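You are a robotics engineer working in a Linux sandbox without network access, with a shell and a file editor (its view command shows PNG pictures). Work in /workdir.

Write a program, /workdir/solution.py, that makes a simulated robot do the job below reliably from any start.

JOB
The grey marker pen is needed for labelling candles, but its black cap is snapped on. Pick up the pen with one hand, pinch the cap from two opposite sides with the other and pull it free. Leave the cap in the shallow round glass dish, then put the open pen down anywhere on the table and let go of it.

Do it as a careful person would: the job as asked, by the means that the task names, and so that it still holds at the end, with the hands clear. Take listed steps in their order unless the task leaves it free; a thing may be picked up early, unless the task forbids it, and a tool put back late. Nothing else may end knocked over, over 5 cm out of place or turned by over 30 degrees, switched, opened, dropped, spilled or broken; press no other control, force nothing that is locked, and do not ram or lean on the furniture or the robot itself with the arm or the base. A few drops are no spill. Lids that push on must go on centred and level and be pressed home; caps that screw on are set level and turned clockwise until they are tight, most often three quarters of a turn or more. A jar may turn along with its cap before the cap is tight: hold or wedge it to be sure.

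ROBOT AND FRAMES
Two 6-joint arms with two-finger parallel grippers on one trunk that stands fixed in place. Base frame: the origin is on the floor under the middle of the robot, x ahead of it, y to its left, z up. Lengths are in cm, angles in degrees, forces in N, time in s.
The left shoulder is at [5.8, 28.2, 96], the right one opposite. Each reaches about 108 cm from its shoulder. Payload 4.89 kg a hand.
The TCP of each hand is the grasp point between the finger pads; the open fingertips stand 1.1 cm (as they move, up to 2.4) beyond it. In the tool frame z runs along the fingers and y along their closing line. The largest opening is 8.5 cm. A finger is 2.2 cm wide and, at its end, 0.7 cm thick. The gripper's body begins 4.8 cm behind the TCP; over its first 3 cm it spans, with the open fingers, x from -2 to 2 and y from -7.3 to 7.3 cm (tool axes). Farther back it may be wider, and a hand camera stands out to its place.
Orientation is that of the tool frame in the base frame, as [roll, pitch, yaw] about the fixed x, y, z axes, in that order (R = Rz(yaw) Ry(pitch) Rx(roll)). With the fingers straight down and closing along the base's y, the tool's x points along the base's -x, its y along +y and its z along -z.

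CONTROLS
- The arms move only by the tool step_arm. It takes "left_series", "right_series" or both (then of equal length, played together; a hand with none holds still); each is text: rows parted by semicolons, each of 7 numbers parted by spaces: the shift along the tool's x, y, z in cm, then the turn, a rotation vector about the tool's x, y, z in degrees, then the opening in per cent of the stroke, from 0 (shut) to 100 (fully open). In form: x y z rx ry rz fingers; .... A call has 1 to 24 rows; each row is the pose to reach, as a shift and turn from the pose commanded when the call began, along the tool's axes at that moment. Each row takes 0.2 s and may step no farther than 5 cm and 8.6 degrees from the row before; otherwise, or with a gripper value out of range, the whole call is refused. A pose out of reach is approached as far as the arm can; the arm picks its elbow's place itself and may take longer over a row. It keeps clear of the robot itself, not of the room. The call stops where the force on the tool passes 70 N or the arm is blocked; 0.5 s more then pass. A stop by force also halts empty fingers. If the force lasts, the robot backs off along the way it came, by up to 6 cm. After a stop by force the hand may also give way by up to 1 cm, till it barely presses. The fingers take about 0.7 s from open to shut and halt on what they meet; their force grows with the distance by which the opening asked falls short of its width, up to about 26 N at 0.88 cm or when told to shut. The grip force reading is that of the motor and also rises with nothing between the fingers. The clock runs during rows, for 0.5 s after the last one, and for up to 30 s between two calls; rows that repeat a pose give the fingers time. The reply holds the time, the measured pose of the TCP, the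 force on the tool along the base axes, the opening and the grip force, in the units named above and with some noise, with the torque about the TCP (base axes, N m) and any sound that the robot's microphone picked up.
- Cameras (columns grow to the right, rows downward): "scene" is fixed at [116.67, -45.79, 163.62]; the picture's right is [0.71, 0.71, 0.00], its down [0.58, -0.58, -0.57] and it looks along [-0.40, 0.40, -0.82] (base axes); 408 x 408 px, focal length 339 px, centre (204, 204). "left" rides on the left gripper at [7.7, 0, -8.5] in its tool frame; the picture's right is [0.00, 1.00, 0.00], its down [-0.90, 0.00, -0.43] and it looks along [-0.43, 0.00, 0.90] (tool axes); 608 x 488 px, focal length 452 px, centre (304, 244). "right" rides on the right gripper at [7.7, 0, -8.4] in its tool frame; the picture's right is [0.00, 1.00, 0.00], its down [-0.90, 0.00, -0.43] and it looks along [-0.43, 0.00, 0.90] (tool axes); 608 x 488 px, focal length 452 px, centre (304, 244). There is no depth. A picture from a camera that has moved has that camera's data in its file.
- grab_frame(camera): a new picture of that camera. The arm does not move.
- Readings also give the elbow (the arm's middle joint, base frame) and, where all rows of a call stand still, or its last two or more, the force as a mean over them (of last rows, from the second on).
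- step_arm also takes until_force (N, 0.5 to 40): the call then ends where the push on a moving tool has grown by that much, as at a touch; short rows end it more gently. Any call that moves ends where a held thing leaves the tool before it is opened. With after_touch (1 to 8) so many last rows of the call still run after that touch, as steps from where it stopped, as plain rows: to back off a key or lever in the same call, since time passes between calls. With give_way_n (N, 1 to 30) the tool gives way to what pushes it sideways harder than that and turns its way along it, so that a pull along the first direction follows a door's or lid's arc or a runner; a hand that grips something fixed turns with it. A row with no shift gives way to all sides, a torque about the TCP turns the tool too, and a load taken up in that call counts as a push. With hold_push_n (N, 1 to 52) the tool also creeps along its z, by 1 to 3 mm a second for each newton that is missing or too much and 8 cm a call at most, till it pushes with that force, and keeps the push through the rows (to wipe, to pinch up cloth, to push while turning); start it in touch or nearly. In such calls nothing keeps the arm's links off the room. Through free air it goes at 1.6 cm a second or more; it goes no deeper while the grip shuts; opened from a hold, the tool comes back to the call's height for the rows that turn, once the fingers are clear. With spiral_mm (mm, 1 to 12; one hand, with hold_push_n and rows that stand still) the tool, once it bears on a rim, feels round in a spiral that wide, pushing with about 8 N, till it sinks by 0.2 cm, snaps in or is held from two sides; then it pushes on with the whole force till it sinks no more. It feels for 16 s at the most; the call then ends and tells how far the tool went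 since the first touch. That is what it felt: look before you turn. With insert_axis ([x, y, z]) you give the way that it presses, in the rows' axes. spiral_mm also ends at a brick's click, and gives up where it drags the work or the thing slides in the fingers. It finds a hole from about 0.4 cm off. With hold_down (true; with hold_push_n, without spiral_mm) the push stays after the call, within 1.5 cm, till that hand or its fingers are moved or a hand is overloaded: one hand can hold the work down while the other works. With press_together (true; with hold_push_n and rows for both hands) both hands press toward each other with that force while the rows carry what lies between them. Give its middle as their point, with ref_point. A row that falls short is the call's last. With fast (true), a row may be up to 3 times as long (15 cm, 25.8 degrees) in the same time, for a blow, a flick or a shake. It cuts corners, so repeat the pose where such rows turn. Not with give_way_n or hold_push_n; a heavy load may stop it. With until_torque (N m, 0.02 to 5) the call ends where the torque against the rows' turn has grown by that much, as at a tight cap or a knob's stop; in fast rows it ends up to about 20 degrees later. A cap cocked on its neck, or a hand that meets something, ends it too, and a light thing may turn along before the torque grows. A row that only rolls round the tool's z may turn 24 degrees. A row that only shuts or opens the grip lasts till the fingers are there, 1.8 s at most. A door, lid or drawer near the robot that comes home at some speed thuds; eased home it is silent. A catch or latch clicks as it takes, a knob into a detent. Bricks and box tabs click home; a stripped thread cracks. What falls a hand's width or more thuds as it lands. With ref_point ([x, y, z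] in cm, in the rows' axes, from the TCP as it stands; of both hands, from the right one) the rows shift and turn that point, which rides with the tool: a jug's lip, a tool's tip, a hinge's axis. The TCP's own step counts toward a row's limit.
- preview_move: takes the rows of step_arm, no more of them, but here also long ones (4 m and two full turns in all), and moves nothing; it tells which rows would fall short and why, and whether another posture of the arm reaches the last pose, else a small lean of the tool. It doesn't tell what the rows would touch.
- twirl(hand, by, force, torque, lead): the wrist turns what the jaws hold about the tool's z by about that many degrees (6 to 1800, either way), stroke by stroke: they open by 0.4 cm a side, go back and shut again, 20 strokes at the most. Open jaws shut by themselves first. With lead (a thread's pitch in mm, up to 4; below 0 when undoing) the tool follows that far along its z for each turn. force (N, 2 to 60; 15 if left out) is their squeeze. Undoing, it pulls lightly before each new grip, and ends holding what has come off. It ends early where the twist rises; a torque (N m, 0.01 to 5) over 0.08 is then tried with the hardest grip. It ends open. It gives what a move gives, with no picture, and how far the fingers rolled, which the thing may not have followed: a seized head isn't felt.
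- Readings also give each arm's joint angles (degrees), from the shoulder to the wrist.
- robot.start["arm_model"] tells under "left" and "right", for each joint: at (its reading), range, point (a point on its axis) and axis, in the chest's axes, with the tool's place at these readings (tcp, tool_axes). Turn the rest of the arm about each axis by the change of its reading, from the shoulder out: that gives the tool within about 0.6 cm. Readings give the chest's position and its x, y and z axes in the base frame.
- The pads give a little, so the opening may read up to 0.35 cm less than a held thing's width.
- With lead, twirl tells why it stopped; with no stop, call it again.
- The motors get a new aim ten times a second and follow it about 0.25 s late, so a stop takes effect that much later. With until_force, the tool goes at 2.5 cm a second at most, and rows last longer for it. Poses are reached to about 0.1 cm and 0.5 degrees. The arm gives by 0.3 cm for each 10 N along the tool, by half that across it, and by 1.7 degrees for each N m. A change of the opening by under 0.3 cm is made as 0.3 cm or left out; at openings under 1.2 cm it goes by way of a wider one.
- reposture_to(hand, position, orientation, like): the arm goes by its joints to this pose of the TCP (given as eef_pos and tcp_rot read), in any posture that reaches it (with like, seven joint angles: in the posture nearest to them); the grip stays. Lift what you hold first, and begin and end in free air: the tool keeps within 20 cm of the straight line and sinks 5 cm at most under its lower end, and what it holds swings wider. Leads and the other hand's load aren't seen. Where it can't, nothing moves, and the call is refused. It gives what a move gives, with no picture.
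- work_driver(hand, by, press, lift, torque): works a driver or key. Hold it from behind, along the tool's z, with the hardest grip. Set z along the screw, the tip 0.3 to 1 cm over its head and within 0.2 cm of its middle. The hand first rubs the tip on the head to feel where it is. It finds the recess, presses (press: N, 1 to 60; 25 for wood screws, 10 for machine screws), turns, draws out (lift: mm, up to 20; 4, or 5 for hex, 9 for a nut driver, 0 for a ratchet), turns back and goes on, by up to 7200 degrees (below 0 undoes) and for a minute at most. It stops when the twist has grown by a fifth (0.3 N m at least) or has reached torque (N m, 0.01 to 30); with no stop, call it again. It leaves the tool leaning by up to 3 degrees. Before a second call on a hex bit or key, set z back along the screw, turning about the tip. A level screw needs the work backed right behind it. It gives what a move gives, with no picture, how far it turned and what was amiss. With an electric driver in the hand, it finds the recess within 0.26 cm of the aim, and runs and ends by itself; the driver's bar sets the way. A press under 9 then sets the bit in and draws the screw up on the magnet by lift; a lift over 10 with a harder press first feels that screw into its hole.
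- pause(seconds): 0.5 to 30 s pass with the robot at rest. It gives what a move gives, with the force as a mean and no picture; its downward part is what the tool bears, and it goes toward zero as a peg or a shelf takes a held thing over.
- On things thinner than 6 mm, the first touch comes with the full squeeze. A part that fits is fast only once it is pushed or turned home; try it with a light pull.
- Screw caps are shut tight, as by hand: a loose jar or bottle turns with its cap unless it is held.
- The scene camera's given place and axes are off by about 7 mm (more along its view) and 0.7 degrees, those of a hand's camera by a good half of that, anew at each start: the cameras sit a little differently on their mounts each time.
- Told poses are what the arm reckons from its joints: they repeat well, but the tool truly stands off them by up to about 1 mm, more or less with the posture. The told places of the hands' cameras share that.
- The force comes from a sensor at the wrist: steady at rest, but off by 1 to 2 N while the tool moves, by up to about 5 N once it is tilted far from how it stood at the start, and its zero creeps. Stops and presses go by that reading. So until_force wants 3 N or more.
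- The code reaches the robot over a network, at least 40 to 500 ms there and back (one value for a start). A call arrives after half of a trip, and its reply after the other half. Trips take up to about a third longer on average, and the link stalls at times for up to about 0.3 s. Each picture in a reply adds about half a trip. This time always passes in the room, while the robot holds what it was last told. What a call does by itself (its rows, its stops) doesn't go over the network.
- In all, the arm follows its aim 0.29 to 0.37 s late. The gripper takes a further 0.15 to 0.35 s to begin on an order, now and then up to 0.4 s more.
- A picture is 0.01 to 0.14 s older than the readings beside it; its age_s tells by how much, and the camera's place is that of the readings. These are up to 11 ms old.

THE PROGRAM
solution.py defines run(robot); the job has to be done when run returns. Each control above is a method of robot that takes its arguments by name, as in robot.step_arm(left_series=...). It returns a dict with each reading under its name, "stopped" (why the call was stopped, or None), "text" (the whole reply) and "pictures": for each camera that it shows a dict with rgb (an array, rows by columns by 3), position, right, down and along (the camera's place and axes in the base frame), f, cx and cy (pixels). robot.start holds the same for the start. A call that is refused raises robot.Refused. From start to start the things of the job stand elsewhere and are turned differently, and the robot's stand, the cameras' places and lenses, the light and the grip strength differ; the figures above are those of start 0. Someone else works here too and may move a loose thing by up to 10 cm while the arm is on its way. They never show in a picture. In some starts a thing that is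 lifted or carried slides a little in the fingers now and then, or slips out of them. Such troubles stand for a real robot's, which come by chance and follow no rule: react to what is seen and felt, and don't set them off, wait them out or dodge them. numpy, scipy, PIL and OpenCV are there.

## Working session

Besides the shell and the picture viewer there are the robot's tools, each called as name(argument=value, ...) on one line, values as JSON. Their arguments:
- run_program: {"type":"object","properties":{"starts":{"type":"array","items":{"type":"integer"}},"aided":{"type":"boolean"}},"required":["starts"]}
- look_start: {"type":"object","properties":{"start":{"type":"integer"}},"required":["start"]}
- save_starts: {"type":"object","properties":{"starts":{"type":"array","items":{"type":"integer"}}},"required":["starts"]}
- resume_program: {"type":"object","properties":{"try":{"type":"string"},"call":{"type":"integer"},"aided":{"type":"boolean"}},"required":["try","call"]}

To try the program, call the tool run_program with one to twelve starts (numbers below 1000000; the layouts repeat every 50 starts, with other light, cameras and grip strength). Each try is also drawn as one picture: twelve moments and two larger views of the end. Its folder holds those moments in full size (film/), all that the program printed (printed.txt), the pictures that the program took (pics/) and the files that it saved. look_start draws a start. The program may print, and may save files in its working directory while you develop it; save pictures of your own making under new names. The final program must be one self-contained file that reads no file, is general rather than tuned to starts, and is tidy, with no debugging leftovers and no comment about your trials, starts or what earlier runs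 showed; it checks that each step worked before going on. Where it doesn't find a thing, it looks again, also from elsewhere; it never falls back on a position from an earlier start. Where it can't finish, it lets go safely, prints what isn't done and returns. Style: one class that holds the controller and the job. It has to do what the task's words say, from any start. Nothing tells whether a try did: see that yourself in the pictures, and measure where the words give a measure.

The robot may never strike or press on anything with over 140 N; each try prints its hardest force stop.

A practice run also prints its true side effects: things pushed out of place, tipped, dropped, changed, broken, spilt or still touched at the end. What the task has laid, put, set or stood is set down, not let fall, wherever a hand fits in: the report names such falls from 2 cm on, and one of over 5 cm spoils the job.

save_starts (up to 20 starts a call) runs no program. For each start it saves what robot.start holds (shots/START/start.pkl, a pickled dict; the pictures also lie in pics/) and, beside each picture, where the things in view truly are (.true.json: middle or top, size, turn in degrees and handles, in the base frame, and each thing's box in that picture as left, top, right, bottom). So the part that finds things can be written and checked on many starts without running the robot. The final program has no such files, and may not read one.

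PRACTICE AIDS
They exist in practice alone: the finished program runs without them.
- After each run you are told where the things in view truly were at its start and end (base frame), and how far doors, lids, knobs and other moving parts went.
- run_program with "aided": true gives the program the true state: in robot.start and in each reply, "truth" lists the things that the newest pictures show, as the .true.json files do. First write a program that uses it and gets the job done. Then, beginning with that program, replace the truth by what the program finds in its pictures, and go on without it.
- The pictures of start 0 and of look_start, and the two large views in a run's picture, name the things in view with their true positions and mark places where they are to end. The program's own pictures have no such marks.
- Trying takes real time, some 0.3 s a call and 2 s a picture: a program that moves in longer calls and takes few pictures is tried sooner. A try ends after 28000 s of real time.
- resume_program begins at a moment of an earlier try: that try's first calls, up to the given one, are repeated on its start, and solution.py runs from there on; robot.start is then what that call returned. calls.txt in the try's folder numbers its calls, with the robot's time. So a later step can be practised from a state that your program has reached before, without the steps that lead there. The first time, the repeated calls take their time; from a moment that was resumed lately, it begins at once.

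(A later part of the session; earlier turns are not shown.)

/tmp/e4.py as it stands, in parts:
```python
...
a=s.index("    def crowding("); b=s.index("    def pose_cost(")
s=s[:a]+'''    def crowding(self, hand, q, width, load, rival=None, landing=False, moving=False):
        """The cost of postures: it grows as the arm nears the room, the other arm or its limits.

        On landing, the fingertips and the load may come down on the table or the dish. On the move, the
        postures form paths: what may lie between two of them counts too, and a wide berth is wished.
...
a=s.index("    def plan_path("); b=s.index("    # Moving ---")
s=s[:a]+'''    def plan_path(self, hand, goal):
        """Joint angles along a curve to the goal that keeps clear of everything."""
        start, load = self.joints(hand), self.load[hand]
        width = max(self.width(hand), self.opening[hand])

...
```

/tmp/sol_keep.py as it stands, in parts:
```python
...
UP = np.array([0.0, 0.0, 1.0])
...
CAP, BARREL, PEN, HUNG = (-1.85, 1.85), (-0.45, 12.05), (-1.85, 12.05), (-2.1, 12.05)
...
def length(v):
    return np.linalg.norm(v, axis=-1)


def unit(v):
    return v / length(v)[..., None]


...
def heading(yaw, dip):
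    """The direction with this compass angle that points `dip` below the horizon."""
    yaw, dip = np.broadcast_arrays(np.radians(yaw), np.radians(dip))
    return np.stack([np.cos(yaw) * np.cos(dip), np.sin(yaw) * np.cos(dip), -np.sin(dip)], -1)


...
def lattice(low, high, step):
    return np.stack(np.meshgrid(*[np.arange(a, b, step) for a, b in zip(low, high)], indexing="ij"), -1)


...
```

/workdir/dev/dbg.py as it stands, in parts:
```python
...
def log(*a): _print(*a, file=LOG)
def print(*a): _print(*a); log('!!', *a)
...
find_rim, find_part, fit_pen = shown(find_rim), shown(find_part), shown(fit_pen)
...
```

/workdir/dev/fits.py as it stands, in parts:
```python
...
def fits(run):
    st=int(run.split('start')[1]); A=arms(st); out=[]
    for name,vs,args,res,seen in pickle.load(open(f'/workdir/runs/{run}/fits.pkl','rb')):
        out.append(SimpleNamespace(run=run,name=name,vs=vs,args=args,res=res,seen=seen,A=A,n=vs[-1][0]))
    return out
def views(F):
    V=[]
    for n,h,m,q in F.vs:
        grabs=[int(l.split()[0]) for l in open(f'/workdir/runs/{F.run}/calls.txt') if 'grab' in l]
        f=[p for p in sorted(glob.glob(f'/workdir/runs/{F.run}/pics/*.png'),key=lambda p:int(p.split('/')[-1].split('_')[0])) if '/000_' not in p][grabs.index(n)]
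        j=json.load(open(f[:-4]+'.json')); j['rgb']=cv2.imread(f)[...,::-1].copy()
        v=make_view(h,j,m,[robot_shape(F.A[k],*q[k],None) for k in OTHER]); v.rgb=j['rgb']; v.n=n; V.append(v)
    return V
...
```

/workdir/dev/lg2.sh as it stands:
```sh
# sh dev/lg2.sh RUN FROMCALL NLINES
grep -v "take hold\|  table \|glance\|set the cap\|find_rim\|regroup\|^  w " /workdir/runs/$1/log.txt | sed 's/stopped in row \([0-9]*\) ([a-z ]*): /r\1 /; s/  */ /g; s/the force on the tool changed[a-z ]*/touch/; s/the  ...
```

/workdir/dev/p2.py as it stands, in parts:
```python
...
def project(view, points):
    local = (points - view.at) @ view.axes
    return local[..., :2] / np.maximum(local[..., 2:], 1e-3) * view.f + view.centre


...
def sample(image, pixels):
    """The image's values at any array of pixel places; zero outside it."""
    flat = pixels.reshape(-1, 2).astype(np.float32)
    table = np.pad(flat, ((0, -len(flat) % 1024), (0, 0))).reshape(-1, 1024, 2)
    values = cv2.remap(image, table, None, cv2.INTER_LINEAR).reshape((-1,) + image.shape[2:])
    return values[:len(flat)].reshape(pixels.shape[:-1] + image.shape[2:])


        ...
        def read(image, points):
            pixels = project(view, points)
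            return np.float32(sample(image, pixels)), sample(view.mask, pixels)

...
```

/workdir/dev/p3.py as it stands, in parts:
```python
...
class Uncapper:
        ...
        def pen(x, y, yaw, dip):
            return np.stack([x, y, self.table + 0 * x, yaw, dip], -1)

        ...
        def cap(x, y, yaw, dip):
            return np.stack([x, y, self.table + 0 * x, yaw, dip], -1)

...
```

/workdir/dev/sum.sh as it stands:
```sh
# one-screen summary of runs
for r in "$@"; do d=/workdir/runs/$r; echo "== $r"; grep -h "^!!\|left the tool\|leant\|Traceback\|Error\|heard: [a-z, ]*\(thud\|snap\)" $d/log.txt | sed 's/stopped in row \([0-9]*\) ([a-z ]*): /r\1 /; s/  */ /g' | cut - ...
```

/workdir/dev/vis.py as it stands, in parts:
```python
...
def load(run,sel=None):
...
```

run_program(starts=[3,4,24,30,31,32], aided=true)

```text
start 3: the program ran to its end; ended at 485 s after 199 calls; force stops 0; side effects: none; picture: runs/041_start3/film.png
truly, at the start (base frame, cm): marker pen middle [97.0, 2.2, 85.0], turned 0.0 degrees; glass dish middle [116.9, -21.1, 76.7], turned -165.0 degrees; round scale tare key middle [81.4, -27.7, 77.8], slid to -0.0 (shut 0.0, open 0.1); round scale power key middle [81.2, -36.2, 77.8], slid to -0.0 (shut 0.0, open 0.1); tall steel jug middle [90.7, -13.6, 82.1], turned -29.0 degrees; round scale middle [87.7, -32.1, 76.9], turned -92.0 degrees; bar spoon middle [92.1, -48.9, 88.8], turned -116.0 degrees; marker cap middle [96.9, 8.0, 85.0], turned 0.0 degrees
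truly, at the end (base frame, cm): marker pen middle [88.0, 20.5, 76.5], turned -31.0 degrees; glass dish middle [116.9, -21.1, 76.7], turned -165.0 degrees; bar spoon middle [92.1, -48.9, 88.8], turned -116.0 degrees; shallow plastic cup middle [81.8, -57.1, 77.1], turned -90.0 degrees; round scale power key middle [81.2, -36.2, 77.8], slid to -0.0 (shut 0.0, open 0.1); small steel jug middle [91.1, -54.2, 81.1], turned 67.0 degrees
truly, parts that move: round scale tare key slides from 0 (shut) to 1 (open) mm: -0 at the start, -0 to -0 on the way, -0 at the end; round scale power key slides from 0 (shut) to 1 (open) mm: -0 at the start, -0 to -0 on the way, -0 at the end; thermometer trigger slides from 0 (shut) to 5 (open) mm: -0 at the start, -0 to -0 on the way, -0 at the end
end calls 199 t 484 cpu 116

start 4: the program ran to its end; ended at 669 s after 273 calls; force stops 0; side effects: none; picture: runs/041_start4/film.png
truly, at the start (base frame, cm): marker pen middle [102.0, 7.2, 85.0], turned 0.0 degrees; glass dish middle [122.3, -15.7, 76.7], turned -99.0 degrees
truly, at the end (base frame, cm): marker pen middle [93.4, 25.6, 76.5], turned 146.0 degrees; glass dish middle [122.3, -15.7, 76.7], turned -99.0 degrees; bar spoon middle [97.1, -43.9, 88.8], turned -116.0 degrees; shallow plastic cup middle [86.8, -52.1, 77.1], turned -90.0 degrees
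truly, parts that move: round scale power key slides from 0 (shut) to 1 (open) mm: -0 at the start, -0 to -0 on the way, -0 at the end; round scale tare key slides from 0 (shut) to 1 (open) mm: -0 at the start, -0 to -0 on the way, -0 at the end; thermometer trigger slides from 0 (shut) to 5 (open) mm: -0 at the start, -0 to -0 on the way, -0 at the end
Setback: the pen has slipped from the left hand.
Setback: there is no room or reach to take hold.
Setback: the pen has slipped from the left hand.
end calls 273 t 668 cpu 155

start 24: the program ran to its end; ended at 424 s after 181 calls; force stops 0; side effects: none; picture: runs/041_start24/film.png
truly, at the start (base frame, cm): marker pen middle [97.0, -2.8, 85.0], turned 0.0 degrees; glass dish middle [110.0, -29.9, 76.7], turned -90.0 degrees; round scale power key middle [81.2, -41.2, 77.8], slid to -0.0 (shut 0.0, open 0.1); round scale tare key middle [81.4, -32.7, 77.8], slid to -0.0 (shut 0.0, open 0.1); round scale middle [87.7, -37.1, 76.9], turned -92.0 degrees; tall steel jug middle [90.7, -18.6, 82.1], turned -29.0 degrees; small steel jug middle [91.1, -59.2, 81.1], turned 67.0 degrees; shallow plastic cup middle [81.8, -62.1, 77.1], turned -90.0 degrees; marker cap middle [96.9, 3.0, 85.0], turned 0.0 degrees; card stand middle [102.0, -34.8, 77.7], turned -34.0 degrees
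truly, at the end (base frame, cm): marker pen middle [86.2, 16.4, 76.5], turned 4.0 degrees; glass dish middle [109.7, -29.5, 76.7], turned -90.0 degrees; bar spoon middle [92.1, -53.9, 88.8], turned -116.0 degrees; round scale power key middle [81.2, -41.2, 77.8], slid to -0.0 (shut 0.0, open 0.1); shallow plastic cup middle [81.8, -62.1, 77.1], turned -90.0 degrees; round scale tare key middle [81.4, -32.7, 77.8], slid to -0.0 (shut 0.0, open 0.1); small steel jug middle [91.1, -59.2, 81.1], turned 67.0 degrees
truly, parts that move: round scale power key slides from 0 (shut) to 1 (open) mm: -0 at the start, -0 to -0 on the way, -0 at the end; round scale tare key slides from 0 (shut) to 1 (open) mm: -0 at the start, -0 to -0 on the way, -0 at the end; thermometer trigger slides from 0 (shut) to 5 (open) mm: -0 at the start, -0 to -0 on the way, -0 at the end
Setback: the open pen has slipped from the left hand.
end calls 181 t 424 cpu 109

start 30: the program ran to its end; ended at 296 s after 157 calls; force stops 0; side effects: none; picture: runs/041_start30/film.png
truly, at the start (base frame, cm): marker pen middle [97.0, -2.8, 85.0], turned 0.0 degrees; glass dish middle [110.0, -29.8, 76.7], turned -90.0 degrees; round scale tare key middle [81.4, -32.7, 77.8], slid to -0.0 (shut 0.0, open 0.1); marker cap middle [96.9, 3.0, 85.0], turned 0.0 degrees
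truly, at the end (base frame, cm): marker pen middle [85.6, 16.7, 76.5], turned 180.0 degrees; glass dish middle [110.0, -29.8, 76.7], turned -90.0 degrees; bar spoon middle [92.1, -53.8, 88.8], turned -116.0 degrees; round scale power key middle [81.2, -41.2, 77.8], slid to -0.0 (shut 0.0, open 0.1); shallow plastic cup middle [81.9, -62.1, 77.1], turned -90.0 degrees; round scale tare key middle [81.4, -32.7, 77.8], slid to -0.0 (shut 0.0, open 0.1); small steel jug middle [91.1, -59.2, 81.1], turned 67.0 degrees
truly, parts that move: round scale tare key slides from 0 (shut) to 1 (open) mm: -0 at the start, -0 to -0 on the way, -0 at the end; round scale power key slides from 0 (shut) to 1 (open) mm: -0 at the start, -0 to -0 on the way, -0 at the end; thermometer trigger slides from 0 (shut) to 5 (open) mm: -0 at the start, -0 to -0 on the way, -0 at the end
end calls 157 t 296 cpu 91

start 31: the program ran to its end; ended at 302 s after 155 calls; force stops 0; side effects: none; picture: runs/041_start31/film.png
truly, at the start (base frame, cm): marker pen middle [97.0, 2.2, 85.0], turned 0.0 degrees; glass dish middle [110.0, -24.9, 76.7], turned -90.0 degrees; round scale tare key middle [81.4, -27.7, 77.8], slid to -0.0 (shut 0.0, open 0.1); round scale power key middle [81.2, -36.2, 77.8], slid to -0.0 (shut 0.0, open 0.1); round scale middle [87.7, -32.1, 76.9], turned -92.0 degrees; tall steel jug middle [90.7, -13.6, 82.1], turned -29.0 degrees; bar spoon middle [92.1, -48.9, 88.8], turned -116.0 degrees; shallow plastic cup middle [81.8, -57.1, 77.1], turned -90.0 degrees; small steel jug middle [91.1, -54.2, 81.1], turned 67.0 degrees; card stand middle [102.0, -29.8, 77.7], turned -34.0 degrees; wick holder middle [105.6, -14.7, 86.5], turned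 -78.0 degrees
truly, at the end (base frame, cm): marker pen middle [88.4, 20.9, 76.5], turned 141.0 degrees; glass dish middle [110.0, -24.9, 76.7], turned -90.0 degrees; bar spoon middle [92.1, -48.9, 88.8], turned -116.0 degrees; shallow plastic cup middle [81.8, -57.1, 77.1], turned -90.0 degrees; round scale power key middle [81.2, -36.2, 77.8], slid to -0.0 (shut 0.0, open 0.1); small steel jug middle [91.1, -54.2, 81.1], turned 67.0 degrees
truly, parts that move: round scale tare key slides from 0 (shut) to 1 (open) mm: -0 at the start, -0 to -0 on the way, -0 at the end; round scale power key slides from 0 (shut) to 1 (open) mm: -0 at the start, -0 to -0 on the way, -0 at the end; thermometer trigger slides from 0 (shut) to 5 (open) mm: -0 at the start, -0 to -0 on the way, -0 at the end
end calls 155 t 302 cpu 97

start 32: the program ran to its end; ended at 602 s after 241 calls; force stops 0; side effects: none; picture: runs/041_start32/film.png
truly, at the start (base frame, cm): marker pen middle [92.0, 2.2, 85.0], turned 0.0 degrees; glass dish middle [105.0, -24.9, 76.7], turned -90.0 degrees; round scale tare key middle [76.4, -27.7, 77.8], slid to -0.0 (shut 0.0, open 0.1); round scale power key middle [76.2, -36.2, 77.8], slid to -0.0 (shut 0.0, open 0.1); round scale middle [82.7, -32.1, 76.9], turned -92.0 degrees; tall steel jug middle [85.7, -13.6, 82.1], turned -29.0 degrees; marker cap middle [91.9, 8.0, 85.0], turned 0.0 degrees; card stand middle [97.0, -29.8, 77.7], turned -34.0 degrees; wick holder middle [100.6, -14.7, 86.5], turned -78.0 degrees; small steel jug middle [86.1, -54.2, 81.1], turned 67.0 degrees; wick middle [100.5, -14.5, 84.5], turned -90.0 degrees; grey candle jar middle [100.5, -14.5, 81.1], turned -90.0 degrees; candle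 middle [92.0, 3.0, 80.3], turned -90.0 degrees; glass beaker middle [98.6, -45.4, 79.6], turned -80.0 degrees; wooden pot middle [101.1, 28.4, 79.0], turned -90.0 degrees; thermometer trigger middle [102.5, -36.7, 77.9], slid to -0.0 (shut 0.0, open 0.5)
truly, at the end (base frame, cm): marker pen middle [83.5, 20.2, 76.5], turned -29.0 degrees; glass dish middle [105.0, -24.9, 76.7], turned -90.0 degrees; shallow plastic cup middle [76.8, -57.1, 77.1], turned -90.0 degrees; round scale power key middle [76.2, -36.2, 77.8], slid to -0.0 (shut 0.0, open 0.1); small steel jug middle [86.1, -54.2, 81.1], turned 67.0 degrees; round scale tare key middle [76.4, -27.7, 77.8], slid to -0.0 (shut 0.0, open 0.1); round scale middle [82.7, -32.1, 76.9], turned -92.0 degrees; wick holder middle [99.6, -53.8, 86.5], turned -128.0 degrees
truly, parts that move: round scale tare key slides from 0 (shut) to 1 (open) mm: -0 at the start, -0 to -0 on the way, -0 at the end; round scale power key slides from 0 (shut) to 1 (open) mm: -0 at the start, -0 to -0 on the way, -0 at the end; thermometer trigger slides from 0 (shut) to 5 (open) mm: -0 at the start, -0 to -0 on the way, -0 at the end
Setback: the pen has slipped from the left hand.
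Setback: the pen has slipped from the left hand.
Setback: the pen has slipped from the left hand.
Setback: the open pen has slipped from the left hand.
end calls 241 t 602 cpu 167
```

```bash
cd /workdir; sh dev/sum.sh 041_start3 041_start4 041_start24 041_start30 041_start31 041_start32
```

```text
== 041_start3
!! end calls 199 t 484 cpu 116
 truth 162 marker cap [115. -21.7 77.3] -46.0 99
== 041_start4
 >> 128 left r7 the held thing left the tool; the comman ['heard: thud, thud'] [92.64, 28.6, 89.23] F [0.7, 0.1, -0.3] w 0.0 2.64
!! Setback: the pen has slipped from the left hand.
!! Setback: there is no room or reach to take hold.
 >> 160 left r7 the held thing left the tool; the comman [] [92.65, 34.03, 83.28] F [0.4, -0.1, -0.4] w 0.0 3.24
!! Setback: the pen has slipped from the left hand.
!! slid 3.2 [ 1.05 -2.6 -0.41 -12.28 -1.49]
!! end calls 273 t 668 cpu 155
 truth 241 marker cap [120.9 -16.7 76.9] 112.0 90
== 041_start24
 >> 142 left r4 the held thing left the tool; the comman [] [85.79, 21.02, 81.16] F [-0.4, -0.8, -0.1] w 0.0 3.19
!! Setback: the open pen has slipped from the left hand.
!! end calls 181 t 424 cpu 109
 truth 136 marker cap [109.8 -30.8 77. ] 115.0 90
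== 041_start30
!! end calls 157 t 296 cpu 91
 truth 139 marker cap [110.3 -29.7 76.9] -146.0 90
== 041_start31
!! end calls 155 t 302 cpu 97
 truth 137 marker cap [109.6 -26. 77. ] 12.0 90
== 041_start32
 >> 114 left r12 the held thing left the tool; the comma ['heard: thud'] [87.92, 22.38, 85.86] F [-3.3, 0.8, -0.7] w 0.0 8.51
!! Setback: the pen has slipped from the left hand.
 >> 138 left r5 the held thing left the tool; the comman [] [94.13, 11.3, 82.33] F [-1.4, -0.3, 0.0] w 0.0 8.51
!! Setback: the pen has slipped from the left hand.
 >> 155 right r4 the held thing left the tool; the comman [] [63.25, -40.21, 111.92] F [0.2, -0.2, 0.5] w 0.0 3.2
!! Setback: the pen has slipped from the left hand.
 >> 211 left r6 the held thing left the tool; the comman [] [83.58, 20.58, 79.73] F [-0.7, 0.0, 1.1] w 0.0 3.23
!! Setback: the open pen has slipped from the left hand.
!! end calls 241 t 602 cpu 167
 truth 205 marker cap [103.9 -26. 76.9] -135.0 90
```

View /workdir/runs/041_start4/film.png

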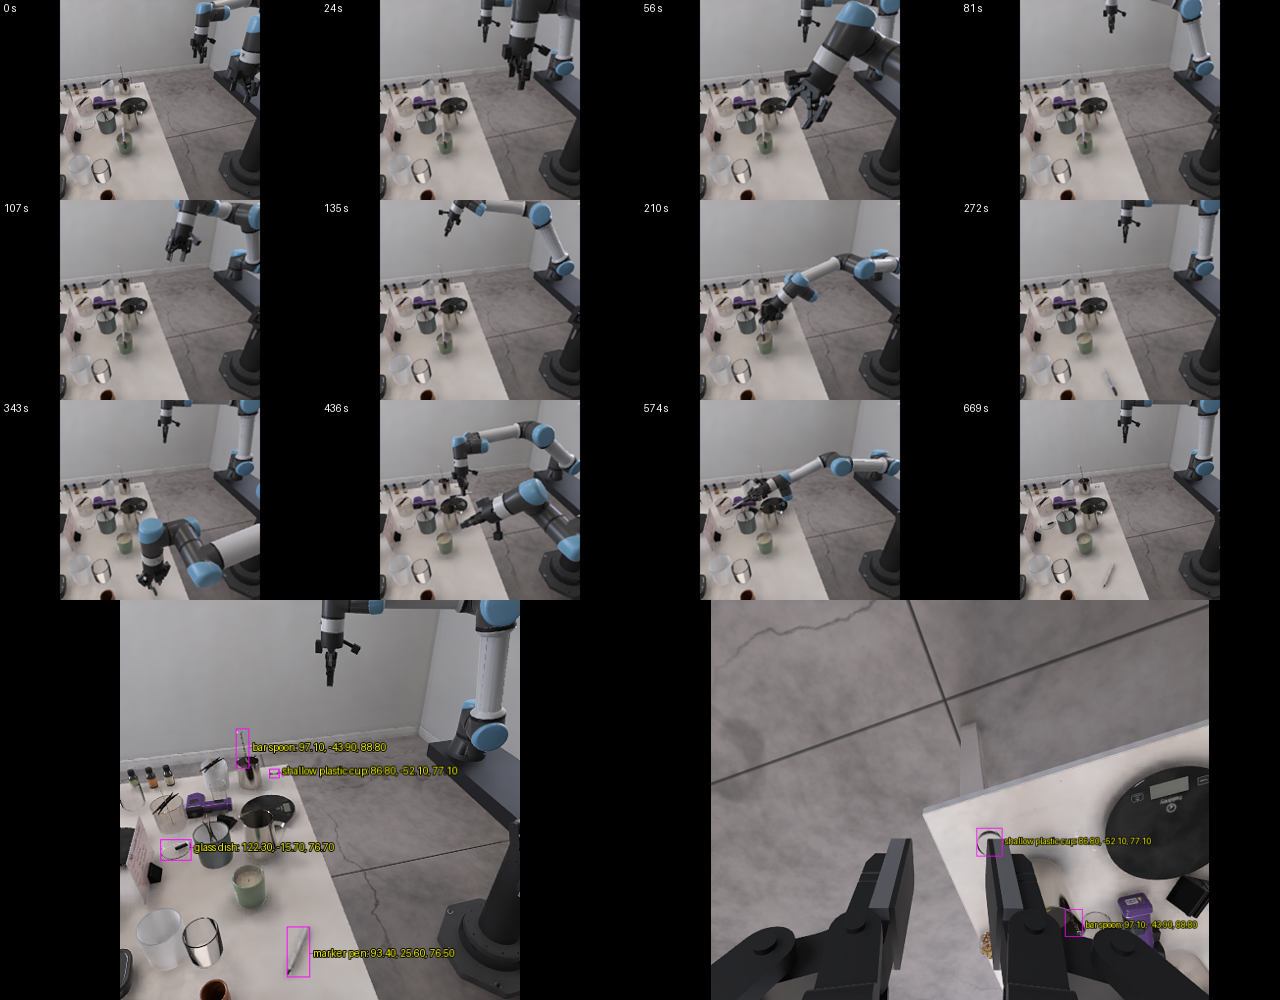

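```bash
cd /workdir && W=170 CAP=1 sh dev/lg2.sh 041_start24 118 40; grep -h "set the cap" runs/041_start24/log.txt; echo; W=150 sh dev/lg2.sh 041_start32 100 70 | grep -v "truth\|look closely"
```

```text
[121 t=254] pinch right
 >> 125 right None ['heard: pop'] [83.93, 7.05, 85.08] F [-0.7, -2.8, 2.2] w 0.99 1.12
[125 t=265] place_cap right
 truth 127 marker cap [109.9 -30.4 83.5] -104.0 76
 stays 1 True 0.52
[127 t=275] set_down right
 >> 129 right r7 touch[] [108.08, -30.75, 79.19] F [-1.0, 0.9, -0.1] w 0.99 1.12
[133 t=288] inspect_dish right
 truth 136 glass dish [109.7 -29.5 76.7] -90.0 0
 truth 136 marker cap [109.8 -30.8 77. ] 115.0 90
 stays 2 True 0.79
 find_part [ 109.85 -30.61 76.64 -154.29 -0. ] 0.92 | cap al -0.13 ac 0.39 yaw -179 dip -0
 stays 2 True 0.79
[138 t=304] lay left
 plan lay the open pen down [85.75 10.42 90. 0. -0. ] cost 1.6
[141 t=324] set_down left
 >> 142 left r4 LEFT[] [85.79, 21.02, 81.16] F [-0.4, -0.8, -0.1] w 0.0 3.19
!! Setback: the open pen has slipped from the left hand.
[143 t=329] pick left the open pen 6.6
 truth 147 marker pen [89.3 19.9 76.5] 27.0 90
 fit_pen [ 91.96 13.52 76.58 116.57 -0.05] 0.41 | pen al -1.10 ac 0.48 yaw 180 dip -0
 find_part [ 91.89 14.61 76.57 120.06 -0.17] 0.75 | pen al -0.07 ac 0.42 yaw -177 dip -0
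 fit_pen [ 91.96 14.66 76.51 120.54 -0.75] 0.61 | pen al -0.06 ac 0.38 yaw -176 dip -1
[162 t=375] pinch left
[166 t=386] lay left
 plan lay the open pen down [86.32 10.51 92.71 -0. 0. ] cost 0.9
[168 t=393] set_down left
 >> 170 left r7 touch[] [86.03, 17.11, 78.43] F [-1.1, 0.1, 1.7] w 0.96 3.19
 truth 177 marker pen [86.2 16.4 76.5] 4.0 90
 fit_pen [86.38 10.4 76.59 95.75 0. ] 0.65 | pen al -0.19 ac 0.43 yaw -178 dip 0
!! end calls 181 t 424 cpu 109
  plan set the cap in the dish [109.17 -31.   -70.68  58.09  65.6 ] cost 5.5
  plan set the cap in the dish [109.79 -30.41  28.6   13.86 -21.33] cost 5.9
  plan set the cap in the dish [109.79 -30.41  28.6   13.86 -21.33] cost 5.9

[108 t=204] pinch left
[112 t=214] join left -0.25
 plan pass the pen [ 82.03 15.41 82.53 49.49 -0.14 -61.22 9.54] cost 7.3
 >> 114 left r12 LEFT['heard: thud'] [87.92, 22.38, 85.86] F [-3.3, 0.8, -0.7] w 0.0 8.51
!! Setback: the pen has slipped from the left hand.
[115 t=230] pick left the pen 6.6
 fit_pen [78.73 13.39 76.46 33.47 -0.24] 0.17 | pen al -5.06 ac 10.89 yaw -5 dip -0 | cap al -5.12 ac 11.41
 find_part [89.24 6.57 76.48 39.34 0.01] 0.80 | pen al -0.09 ac 0.02 yaw 1 dip 0 | cap al -0.13 ac 0.06
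 fit_pen [89.19 6.67 76.52 38.5 -0.05] 0.76 | pen al -0.07 ac 0.04 yaw 0 dip -0 | cap al -0.11 ac 0.05
[133 t=280] pinch left
 >> 135 left r9 touch[] [94.14, 11.29, 78.76] F [-1.7, 0.2, 1.7] w 2.4 8.51
 >> 138 left r5 LEFT[] [94.13, 11.3, 82.33] F [-1.4, -0.3, 0.0] w 0.0 8.51
!! Setback: the pen has slipped from the left hand.
[139 t=296] pick left the pen 6.6
 fit_pen [89.43 6.73 76.52 39.36 -0.01] 0.76 | pen al -0.06 ac 0.06 yaw 0 dip -0 | cap al -0.04 ac 0.07
[147 t=316] pinch left
 >> 149 left r10 touch[] [94.35, 11.36, 78.74] F [-1.6, 0.0, 1.4] w 2.4 8.51
[152 t=328] join left -0.25
 plan pass the pen [ 82.44 14.97 80.13 45.92 0.02 -55.03 3.75] cost 6.2
 >> 155 right r4 LEFT[] [63.25, -40.21, 111.92] F [0.2, -0.2, 0.5] w 0.0 3.2
!! Setback: the pen has slipped from the left hand.
[156 t=348] pick left the pen 6.6
 fit_pen [82.75 6.65 76.17 55.37 -3.48] 0.39 | pen al -5.69 ac 2.85 yaw -141 dip -3 | cap al -7.09 ac 0.93
 find_part [85.88 12.97 76.37 19.07 -1.21] 0.84 | pen al -0.11 ac 0.42 yaw -177 dip -1 | cap al -0.13 ac 0.23
 fit_pen [85.97 12.85 76.5 16.73 0.04] 0.68 | pen al -0.07 ac 0.04 yaw -179 dip 0 | cap al -0.07 ac 0.17
[174 t=396] pinch left
 >> 176 left r10 touch[] [92.09, 14.85, 78.57] F [-1.0, -0.5, 1.0] w 2.4 3.2
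[179 t=408] join left -0.25
 plan pass the pen [ 83.01 15.48 81.03 29.8 -0.35 -59.64 17.32] cost 7.6
 fit_pen [82.95 15.65 80.9 29.42 -0.68] 0.67 | pen al -0.04 ac 0.18 yaw 179 dip -1 | cap al -0.02 ac 0.12
 fit_pen [82.95 15.66 80.9 29.38 -0.71] 0.67 | pen al -0.04 ac 0.19 yaw 179 dip -1 | cap al -0.02 ac 0.12
[187 t=446] pinch right
 >> 191 right None ['heard: pop'] [77.55, 12.04, 82.2] F [1.7, 0.5, 0.0] w 0.96 1.09
[191 t=457] place_cap right
 stays 1 True 0.61
[194 t=470] set_down right
 >> 196 right r6 touch[] [103.2, -25.88, 79.98] F [0.4, -0.2, 1.8] w 0.96 1.04
[200 t=482] inspect_dish right
 stays 2 True 0.59
 find_part [103.86 -25.88 76.48 135.6 -0.02] 0.75 | cap al 0.11 ac 0.42 yaw 1 dip -0
 stays 2 True 0.59
[207 t=508] lay left
 plan lay the open pen down [80.34 15.11 60.16 0. -0.42] cost 1.2
[210 t=528] set_down left
 >> 211 left r6 LEFT[] [83.58, 20.58, 79.73] F [-0.7, 0.0, 1.1] w 0.0 3.23
!! Setback: the open pen has slipped from the left hand.
[212 t=534] pick left the open pen 6.6
 fit_pen [80.43 15.18 76.49 62.85 0.12] 0.66 | pen al -0.16 ac 0.40 yaw -178 dip 0
[221 t=555] pinch left
[225 t=566] lay left
 plan lay the open pen down [80.47 15.02 61.31 0. 0.2 ] cost 0.8
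[227 t=572] set_down left
 >> 229 left r7 touch[] [83.67, 20.76, 78.49] F [-0.9, -0.3, 1.5] w 0.96 3.23
 fit_pen [80.47 15.17 76.48 60.96 -0.06] 0.67 | pen al -0.07 ac 0.21 yaw 180 dip -0
!! end calls 241 t 602 cpu 167
```

```bash
cd /workdir && cat > /tmp/t20.py <<'E'
exec(open('dev/fits.py').read())
import re
out=[]; data=[]
for run in sorted(os.listdir('runs')):
    if run<'033' or not os.path.exists(f'runs/{run}/fits.pkl'): continue
    L=open(f'runs/{run}/log.txt').read()
    if 'place_cap' not in L: continue
    ys=re.findall(r'plan set the cap in the dish \[\s*\S+\s+\S+\s+(\S+)\s+(\S+)',L)
    try: FF=fits(run)
    except Exception as e: print(run,e); continue
    for F in FF:
        if F.name=='find_part' and F.args[3]==CAP and len(F.vs)==2 and F.res[0] is not None:
            V=views(F); pen=F.res[0].copy(); yaw=float(ys[-1][0]); d=(pen[3]-yaw+180)%360-180
            if abs(d)>90: pen[3]+=180; pen[4]*=-1
            print(run,F.res[0],'%.2f'%F.res[1],'placed',ys[-1],'d %.0f'%d)
            data.append((run,V,pen))
            for v in V:
                ax=heading(*pen[3:]); side=unit(np.cross(ax,pen[:3]-v.at))
                g=lattice((-1.2,-2.6),(1.2,2.6),0.02); P=pen[:3]+g[...,:1]*side+g[...,1:]*ax
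                out.append(sample(v.rgb,project(v,P))[...,::-1])
pickle.dump(data,open('/tmp/caps.pkl','wb'))
while len(out)%4: out.append(out[0]*0)
cv2.imwrite('/tmp/a.png',np.vstack([np.hstack(out[i:i+4]) for i in range(0,min(len(out),32),4)]))
E
python3 /tmp/t20.py
```

```text
033_start21 [103.96 -25.52  77.1  -38.12   0.11] 0.96 placed ('-37.2', '31.99') d -1
034_start122 [104.98 -20.69  76.79  28.69   0.01] 0.96 placed ('29.01', '13.22') d -0
034_start135 [109.83 -29.99  76.97  97.5   -0.  ] 0.91 placed ('-66.88', '54.47') d 164
034_start247 [109.56 -24.8   76.97  95.89  -0.02] 0.90 placed ('-72.91', '60.32') d 169
035_start23 [ 114.03  -24.41   76.83 -147.94    0.  ] 0.96 placed ('32.53', '3.91') d 180
035_start24 [110.37 -30.67  76.83  27.61   0.  ] 0.90 placed ('27.7', '10.7') d -0
035_start25 [109.11 -24.6   76.91  41.5    0.01] 1.00 placed ('38.92', '13.52') d 3
035_start26 [ 109.8   -20.68   76.75 -148.59    0.01] 0.96 placed ('28.', '10.95') d -177
035_start27 [105.31 -24.11  76.5  -59.98  -0.02] 0.84 placed ('-67.85', '53.78') d 8
035_start28 [ 104.91  -20.27   76.74 -152.55    0.04] 0.96 placed ('26.92', '10.01') d -179
038_start29 [113.8  -24.61  76.79  32.7   -0.  ] 0.92 placed ('31.63', '3.36') d 1
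038_start30 [110.61 -32.22  77.14  16.07  -0.01] 0.83 placed ('18.48', '16.58') d -2
038_start31 [ 110.68  -27.11   76.96 -164.27    0.03] 0.85 placed ('15.08', '12.79') d -179
041_start24 [ 109.85  -30.61   76.64 -154.29   -0.  ] 0.92 placed ('28.6', '13.86') d 177
041_start30 [110.33 -29.62  76.67 126.45  -0.08] 0.88 placed ('-58.43', '44.48') d -175
041_start31 [109.65 -25.84  76.57 -77.68   0.06] 0.79 placed ('-72.59', '48.74') d -5
041_start32 [103.86 -25.88  76.48 135.6   -0.02] 0.75 placed ('-42.27', '32.77') d 178
```

View /tmp/a.png

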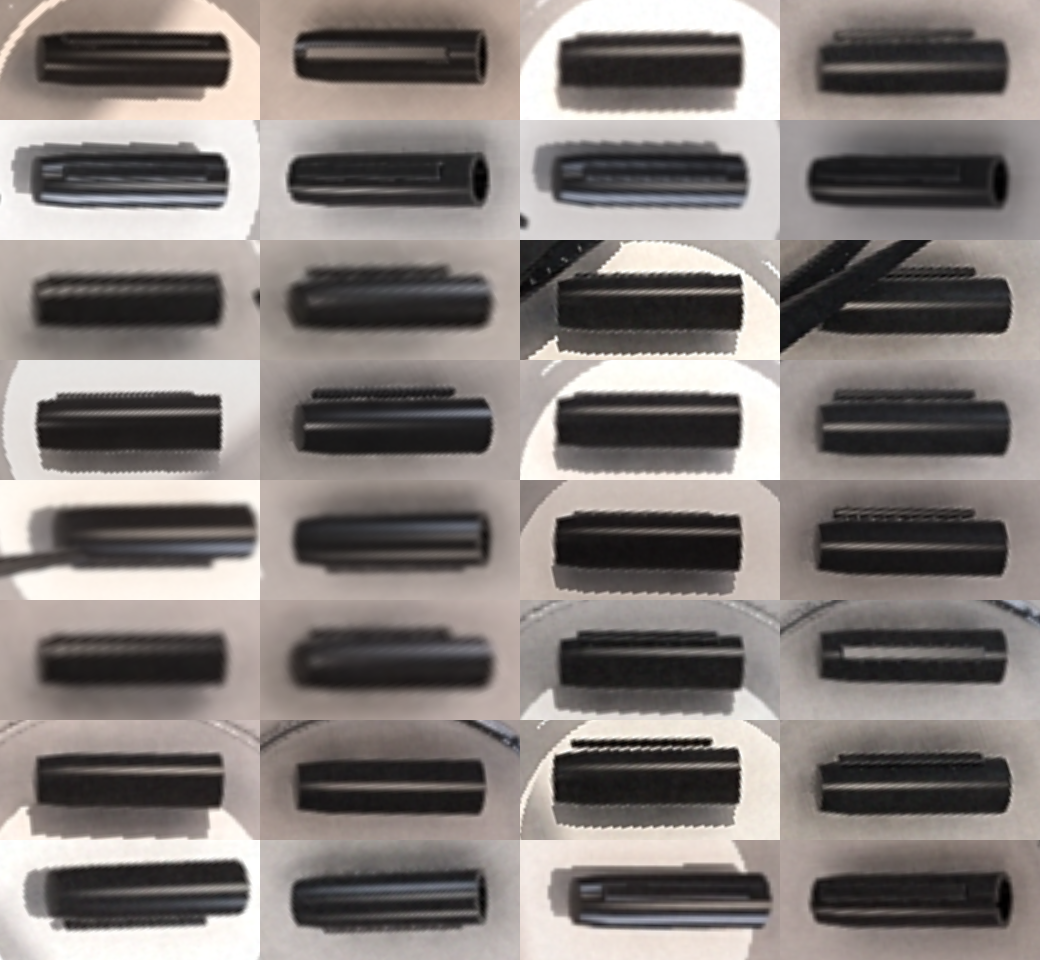

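```bash
cd /workdir && cat > /tmp/t21.py <<'E'
exec(open('dev/fits.py').read())
data=pickle.load(open('/tmp/caps.pkl','rb'))
def girth(views,cap,t0,t1):
    axis=heading(*cap[3:]); tot=[]
    for view in views:
        side=unit(np.cross(axis,cap[:3]-view.at)); g=lattice((t0,-0.8),(t1,0.81),0.04)
        r=[]
        for s in (1,-1):
            tone=sample(view.light,project(view,cap[:3]+s*g[...,:1]*axis+g[...,1:]*side)).mean(0)
            slope=np.diff(tone); k=len(slope)//2
            a=np.maximum(-slope[:k-6],0)**2; b=np.maximum(slope[k+6:],0)**2
            r.append(0.04*((b*np.arange(k+6,len(slope))).sum()/b.sum()-(a*np.arange(k-6)).sum()/a.sum()))
        tot.append(r[0]-r[1])
    return np.array(tot)
for run,V,pen in data:
    pen2,sc=fit_pen(V,pen,CAP,0.4,UP,76.3)
    print(run,pen2,'%.2f'%sc,girth(V,pen2,1.55,1.7),girth(V,pen2,1.6,1.8),girth(V,pen2,1.45,1.6))
E
python3 /tmp/t21.py
```

```text
033_start21 [103.94 -25.5   76.99 -38.73   0.04] 0.81 [0.1  0.13] [0.1  0.16] [0.1 0.1]
034_start122 [104.97 -20.7   76.85  28.84  -0.02] 0.82 [0.12 0.07] [0.12 0.08] [ 0.08 -0.02]
034_start135 [109.84 -29.89  76.85 -83.18  -0.02] 0.74 [-0.05  0.13] [-0.07  0.15] [-0.05  0.09]
034_start247 [109.57 -24.68  76.85 -84.47  -0.05] 0.74 [-0.05  0.14] [-0.07  0.18] [-0.01  0.1 ]
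035_start23 [113.98 -24.45  76.85  31.4   -0.01] 0.82 [0.04 0.1 ] [0.05 0.15] [ 0.02 -0.05]
035_start24 [110.38 -30.68  76.85  27.76  -0.05] 0.75 [0.13 0.12] [0.12 0.16] [0.07 0.05]
035_start25 [109.11 -24.59  76.85  41.47   0.07] 0.84 [0.11 0.08] [0.13 0.11] [ 0.08 -0.04]
035_start26 [109.78 -20.7   76.85  32.38   0.01] 0.83 [0.12 0.1 ] [0.13 0.11] [ 0.08 -0.01]
035_start27 [105.35 -24.26  76.85 -60.66   0.02] 0.73 [-0.07  0.15] [-0.06  0.18] [-0.08  0.12]
035_start28 [104.89 -20.31  76.85  28.58  -0.03] 0.85 [0.11 0.11] [0.13 0.12] [0.07 0.02]
038_start29 [113.78 -24.62  76.85  32.68   0.03] 0.79 [0.05 0.  ] [0.06 0.08] [ 0.02 -0.09]
038_start30 [110.62 -32.19  77.05  15.86   0.05] 0.82 [0.12 0.11] [0.13 0.12] [0.08 0.09]
038_start31 [110.66 -27.08  76.86  16.06  -0.08] 0.81 [0.09 0.12] [0.11 0.13] [0.06 0.09]
041_start24 [109.82 -30.64  76.74  25.58  -0.1 ] 0.75 [0.11 0.12] [0.13 0.14] [0.03 0.09]
041_start30 [110.32 -29.7   76.87 -55.44  -0.04] 0.82 [0.05 0.12] [0.08 0.15] [-0.01  0.09]
041_start31 [109.64 -26.    76.86 -78.57   0.01] 0.76 [-0.04  0.14] [-0.06  0.17] [-0.03  0.1 ]
041_start32 [103.83 -25.98  76.85 -46.59  -0.  ] 0.81 [0.01 0.16] [0.03 0.19] [-0.01  0.16]
```

```bash
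cd /workdir && cat > /tmp/t21.py <<'E'
exec(open('dev/fits.py').read())
data=pickle.load(open('/tmp/caps.pkl','rb'))
def taper(views,cap,lo,hi,mode):
    axis,total=heading(*cap[3:]),0
    for view in views:
        side=unit(np.cross(axis,cap[:3]-view.at))
        corners=np.array([1.62,1.7,1.78])[:,None,None]*axis+np.r_[np.linspace(lo,hi,5),-np.linspace(lo,hi,5)][:,None]*side
        a,b=[sample(view.light,project(view,cap[:3]+s*corners)) for s in (-1,1)]
        if mode: a,b=[np.minimum(x,view.level-0.8) for x in (a,b)]
        total+=(a-b).mean()
    return total
for run,V,pen in data:
    pen2,sc=fit_pen(V,pen,CAP,0.4,UP,76.3)
    pen3,sc3=fit_pen(V,np.r_[pen[:3],pen[3]+180,0],CAP,0.4,UP,76.3)
    print(run,np.array([taper(V,p,lo,hi,m) for p in (pen2,pen3) for lo,hi in ((.4,.6),(.35,.55)) for m in (0,1)]))
E
python3 /tmp/t21.py
```

```text
033_start21 [ 0.3   0.11  0.52  0.23 -0.17 -0.05 -0.31 -0.11]
034_start122 [ 0.22  0.09  0.36  0.13 -0.1  -0.09 -0.13 -0.08]
034_start135 [ 0.5   0.11  0.46  0.12 -0.32 -0.08 -0.31 -0.11]
034_start247 [ 0.51  0.11  0.48  0.13 -0.26 -0.06 -0.26 -0.09]
035_start23 [0.12 0.07 0.19 0.1  0.24 0.05 0.21 0.07]
035_start24 [-0.7  -0.28 -0.46 -0.23  0.73  0.12  0.77  0.25]
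035_start25 [ 0.33  0.13  0.36  0.14 -0.2  -0.16 -0.14 -0.11]
035_start26 [ 0.19  0.1   0.35  0.15 -0.08 -0.12 -0.12 -0.1 ]
035_start27 [ 0.18  0.11  0.07  0.11 -0.03 -0.12  0.15 -0.08]
035_start28 [ 0.19  0.02  0.3   0.07 -0.06 -0.   -0.06  0.01]
038_start29 [-0.    0.01  0.08  0.03  0.21  0.01  0.19  0.03]
038_start30 [ 0.25  0.15  0.32  0.18 -0.03 -0.1   0.07 -0.04]
038_start31 [ 0.04  0.1   0.04  0.05  0.08 -0.04  0.1   0.02]
041_start24 [ 0.21  0.08  0.18  0.05 -0.04 -0.05  0.01  0.01]
041_start30 [ 0.44  0.22  0.37  0.16 -0.35 -0.22 -0.19 -0.14]
041_start31 [ 0.54  0.11  0.46  0.13 -0.39 -0.05 -0.31 -0.08]
041_start32 [ 0.46  0.2   0.65  0.32 -0.13 -0.2   0.06 -0.09]
```

```bash
cd /workdir && cat > /tmp/t22.py <<'E'
exec(open('dev/fits.py').read())
for run in sorted(os.listdir('runs')):
    if run<'034' or not os.path.exists(f'runs/{run}/fits.pkl'): continue
    try: FF=fits(run)
    except Exception as e: continue
    row=[]
    for F in FF:
        if F.name=='fit_pen' and np.allclose(F.args[3],UP) if F.name=='fit_pen' and len(F.args)>3 else F.name=='fit_pen':
            span=F.args[1]; T=F.seen.get('marker pen' if span!=CAP else 'marker cap')
            if not T or T[0]<F.n-4: e=-1
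            else: e=length(F.res[0][:3]+(5.8 if span!=CAP else 0)*heading(*F.res[0][3:])-T[1])
            row.append('%s%.2f%s'%({BARREL:'B',CAP:'C',PEN:'P',HUNG:'H'}[span],F.res[1],'' if 0<=e<.6 else '(%.1f)'%e))
    print(run,*row)
E
python3 /tmp/t22.py
```

```text
034_start122 P0.87 B0.85
034_start135 P0.87 B0.81
034_start247 P0.92 B0.79
034_start3 P0.88 P0.21(10.3) P0.81 P0.84 P0.84 P0.86 P0.87 P0.86 P0.86 P0.86 P0.87 P0.86 P0.87 P0.87 P0.87 P0.86 P0.86 P0.86 P0.87 P0.87 P0.86 P0.86 P0.86 P0.86 P0.87 P0.86
034_start4 P0.90 C-0.18(9.9) C0.81 C0.78 C0.07(10.9) C0.77 C0.76 C0.83 C0.83 C0.84 C0.76 C0.78 C0.79 C0.78 C0.79 C0.83 C0.80 C0.84 C0.79 C0.77 C0.80 C0.77 C0.81 C0.77 C0.80 C0.77 C0.80
034_start6 P0.89 B0.84
034_start8 P0.89 B0.86
035_start23 P0.90 B0.84
035_start24 P0.92 B0.83
035_start25 P0.89 B0.83
035_start26 P0.91 B0.82
035_start27 P0.88 B0.84
035_start28 P0.91 B0.84
038_start24 P0.92 P0.37(13.4) P0.67 P0.68 P0.86 P0.85
038_start29 P0.91 B0.83
038_start3 P0.86 P0.86 P0.75 P0.75 P0.75
038_start30 P0.90 B0.86 B0.83
038_start31 P0.91 P0.35(10.2) P0.72 P0.71 B0.70
038_start4 P0.89 P0.31(1.9) P0.75 P0.77 B0.67
041_start24 P0.92 B0.41(1.2) B0.61 B0.65
041_start3 P0.87 B0.81
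041_start30 P0.91 B0.82
041_start31 P0.91 B0.84
041_start32 P0.86 P0.17(12.0) P0.76 P0.76 P0.39(6.4) P0.68 B0.66 B0.67
041_start4 P0.90 P0.20(6.2) P0.81 P0.76 P0.87 B0.65
```

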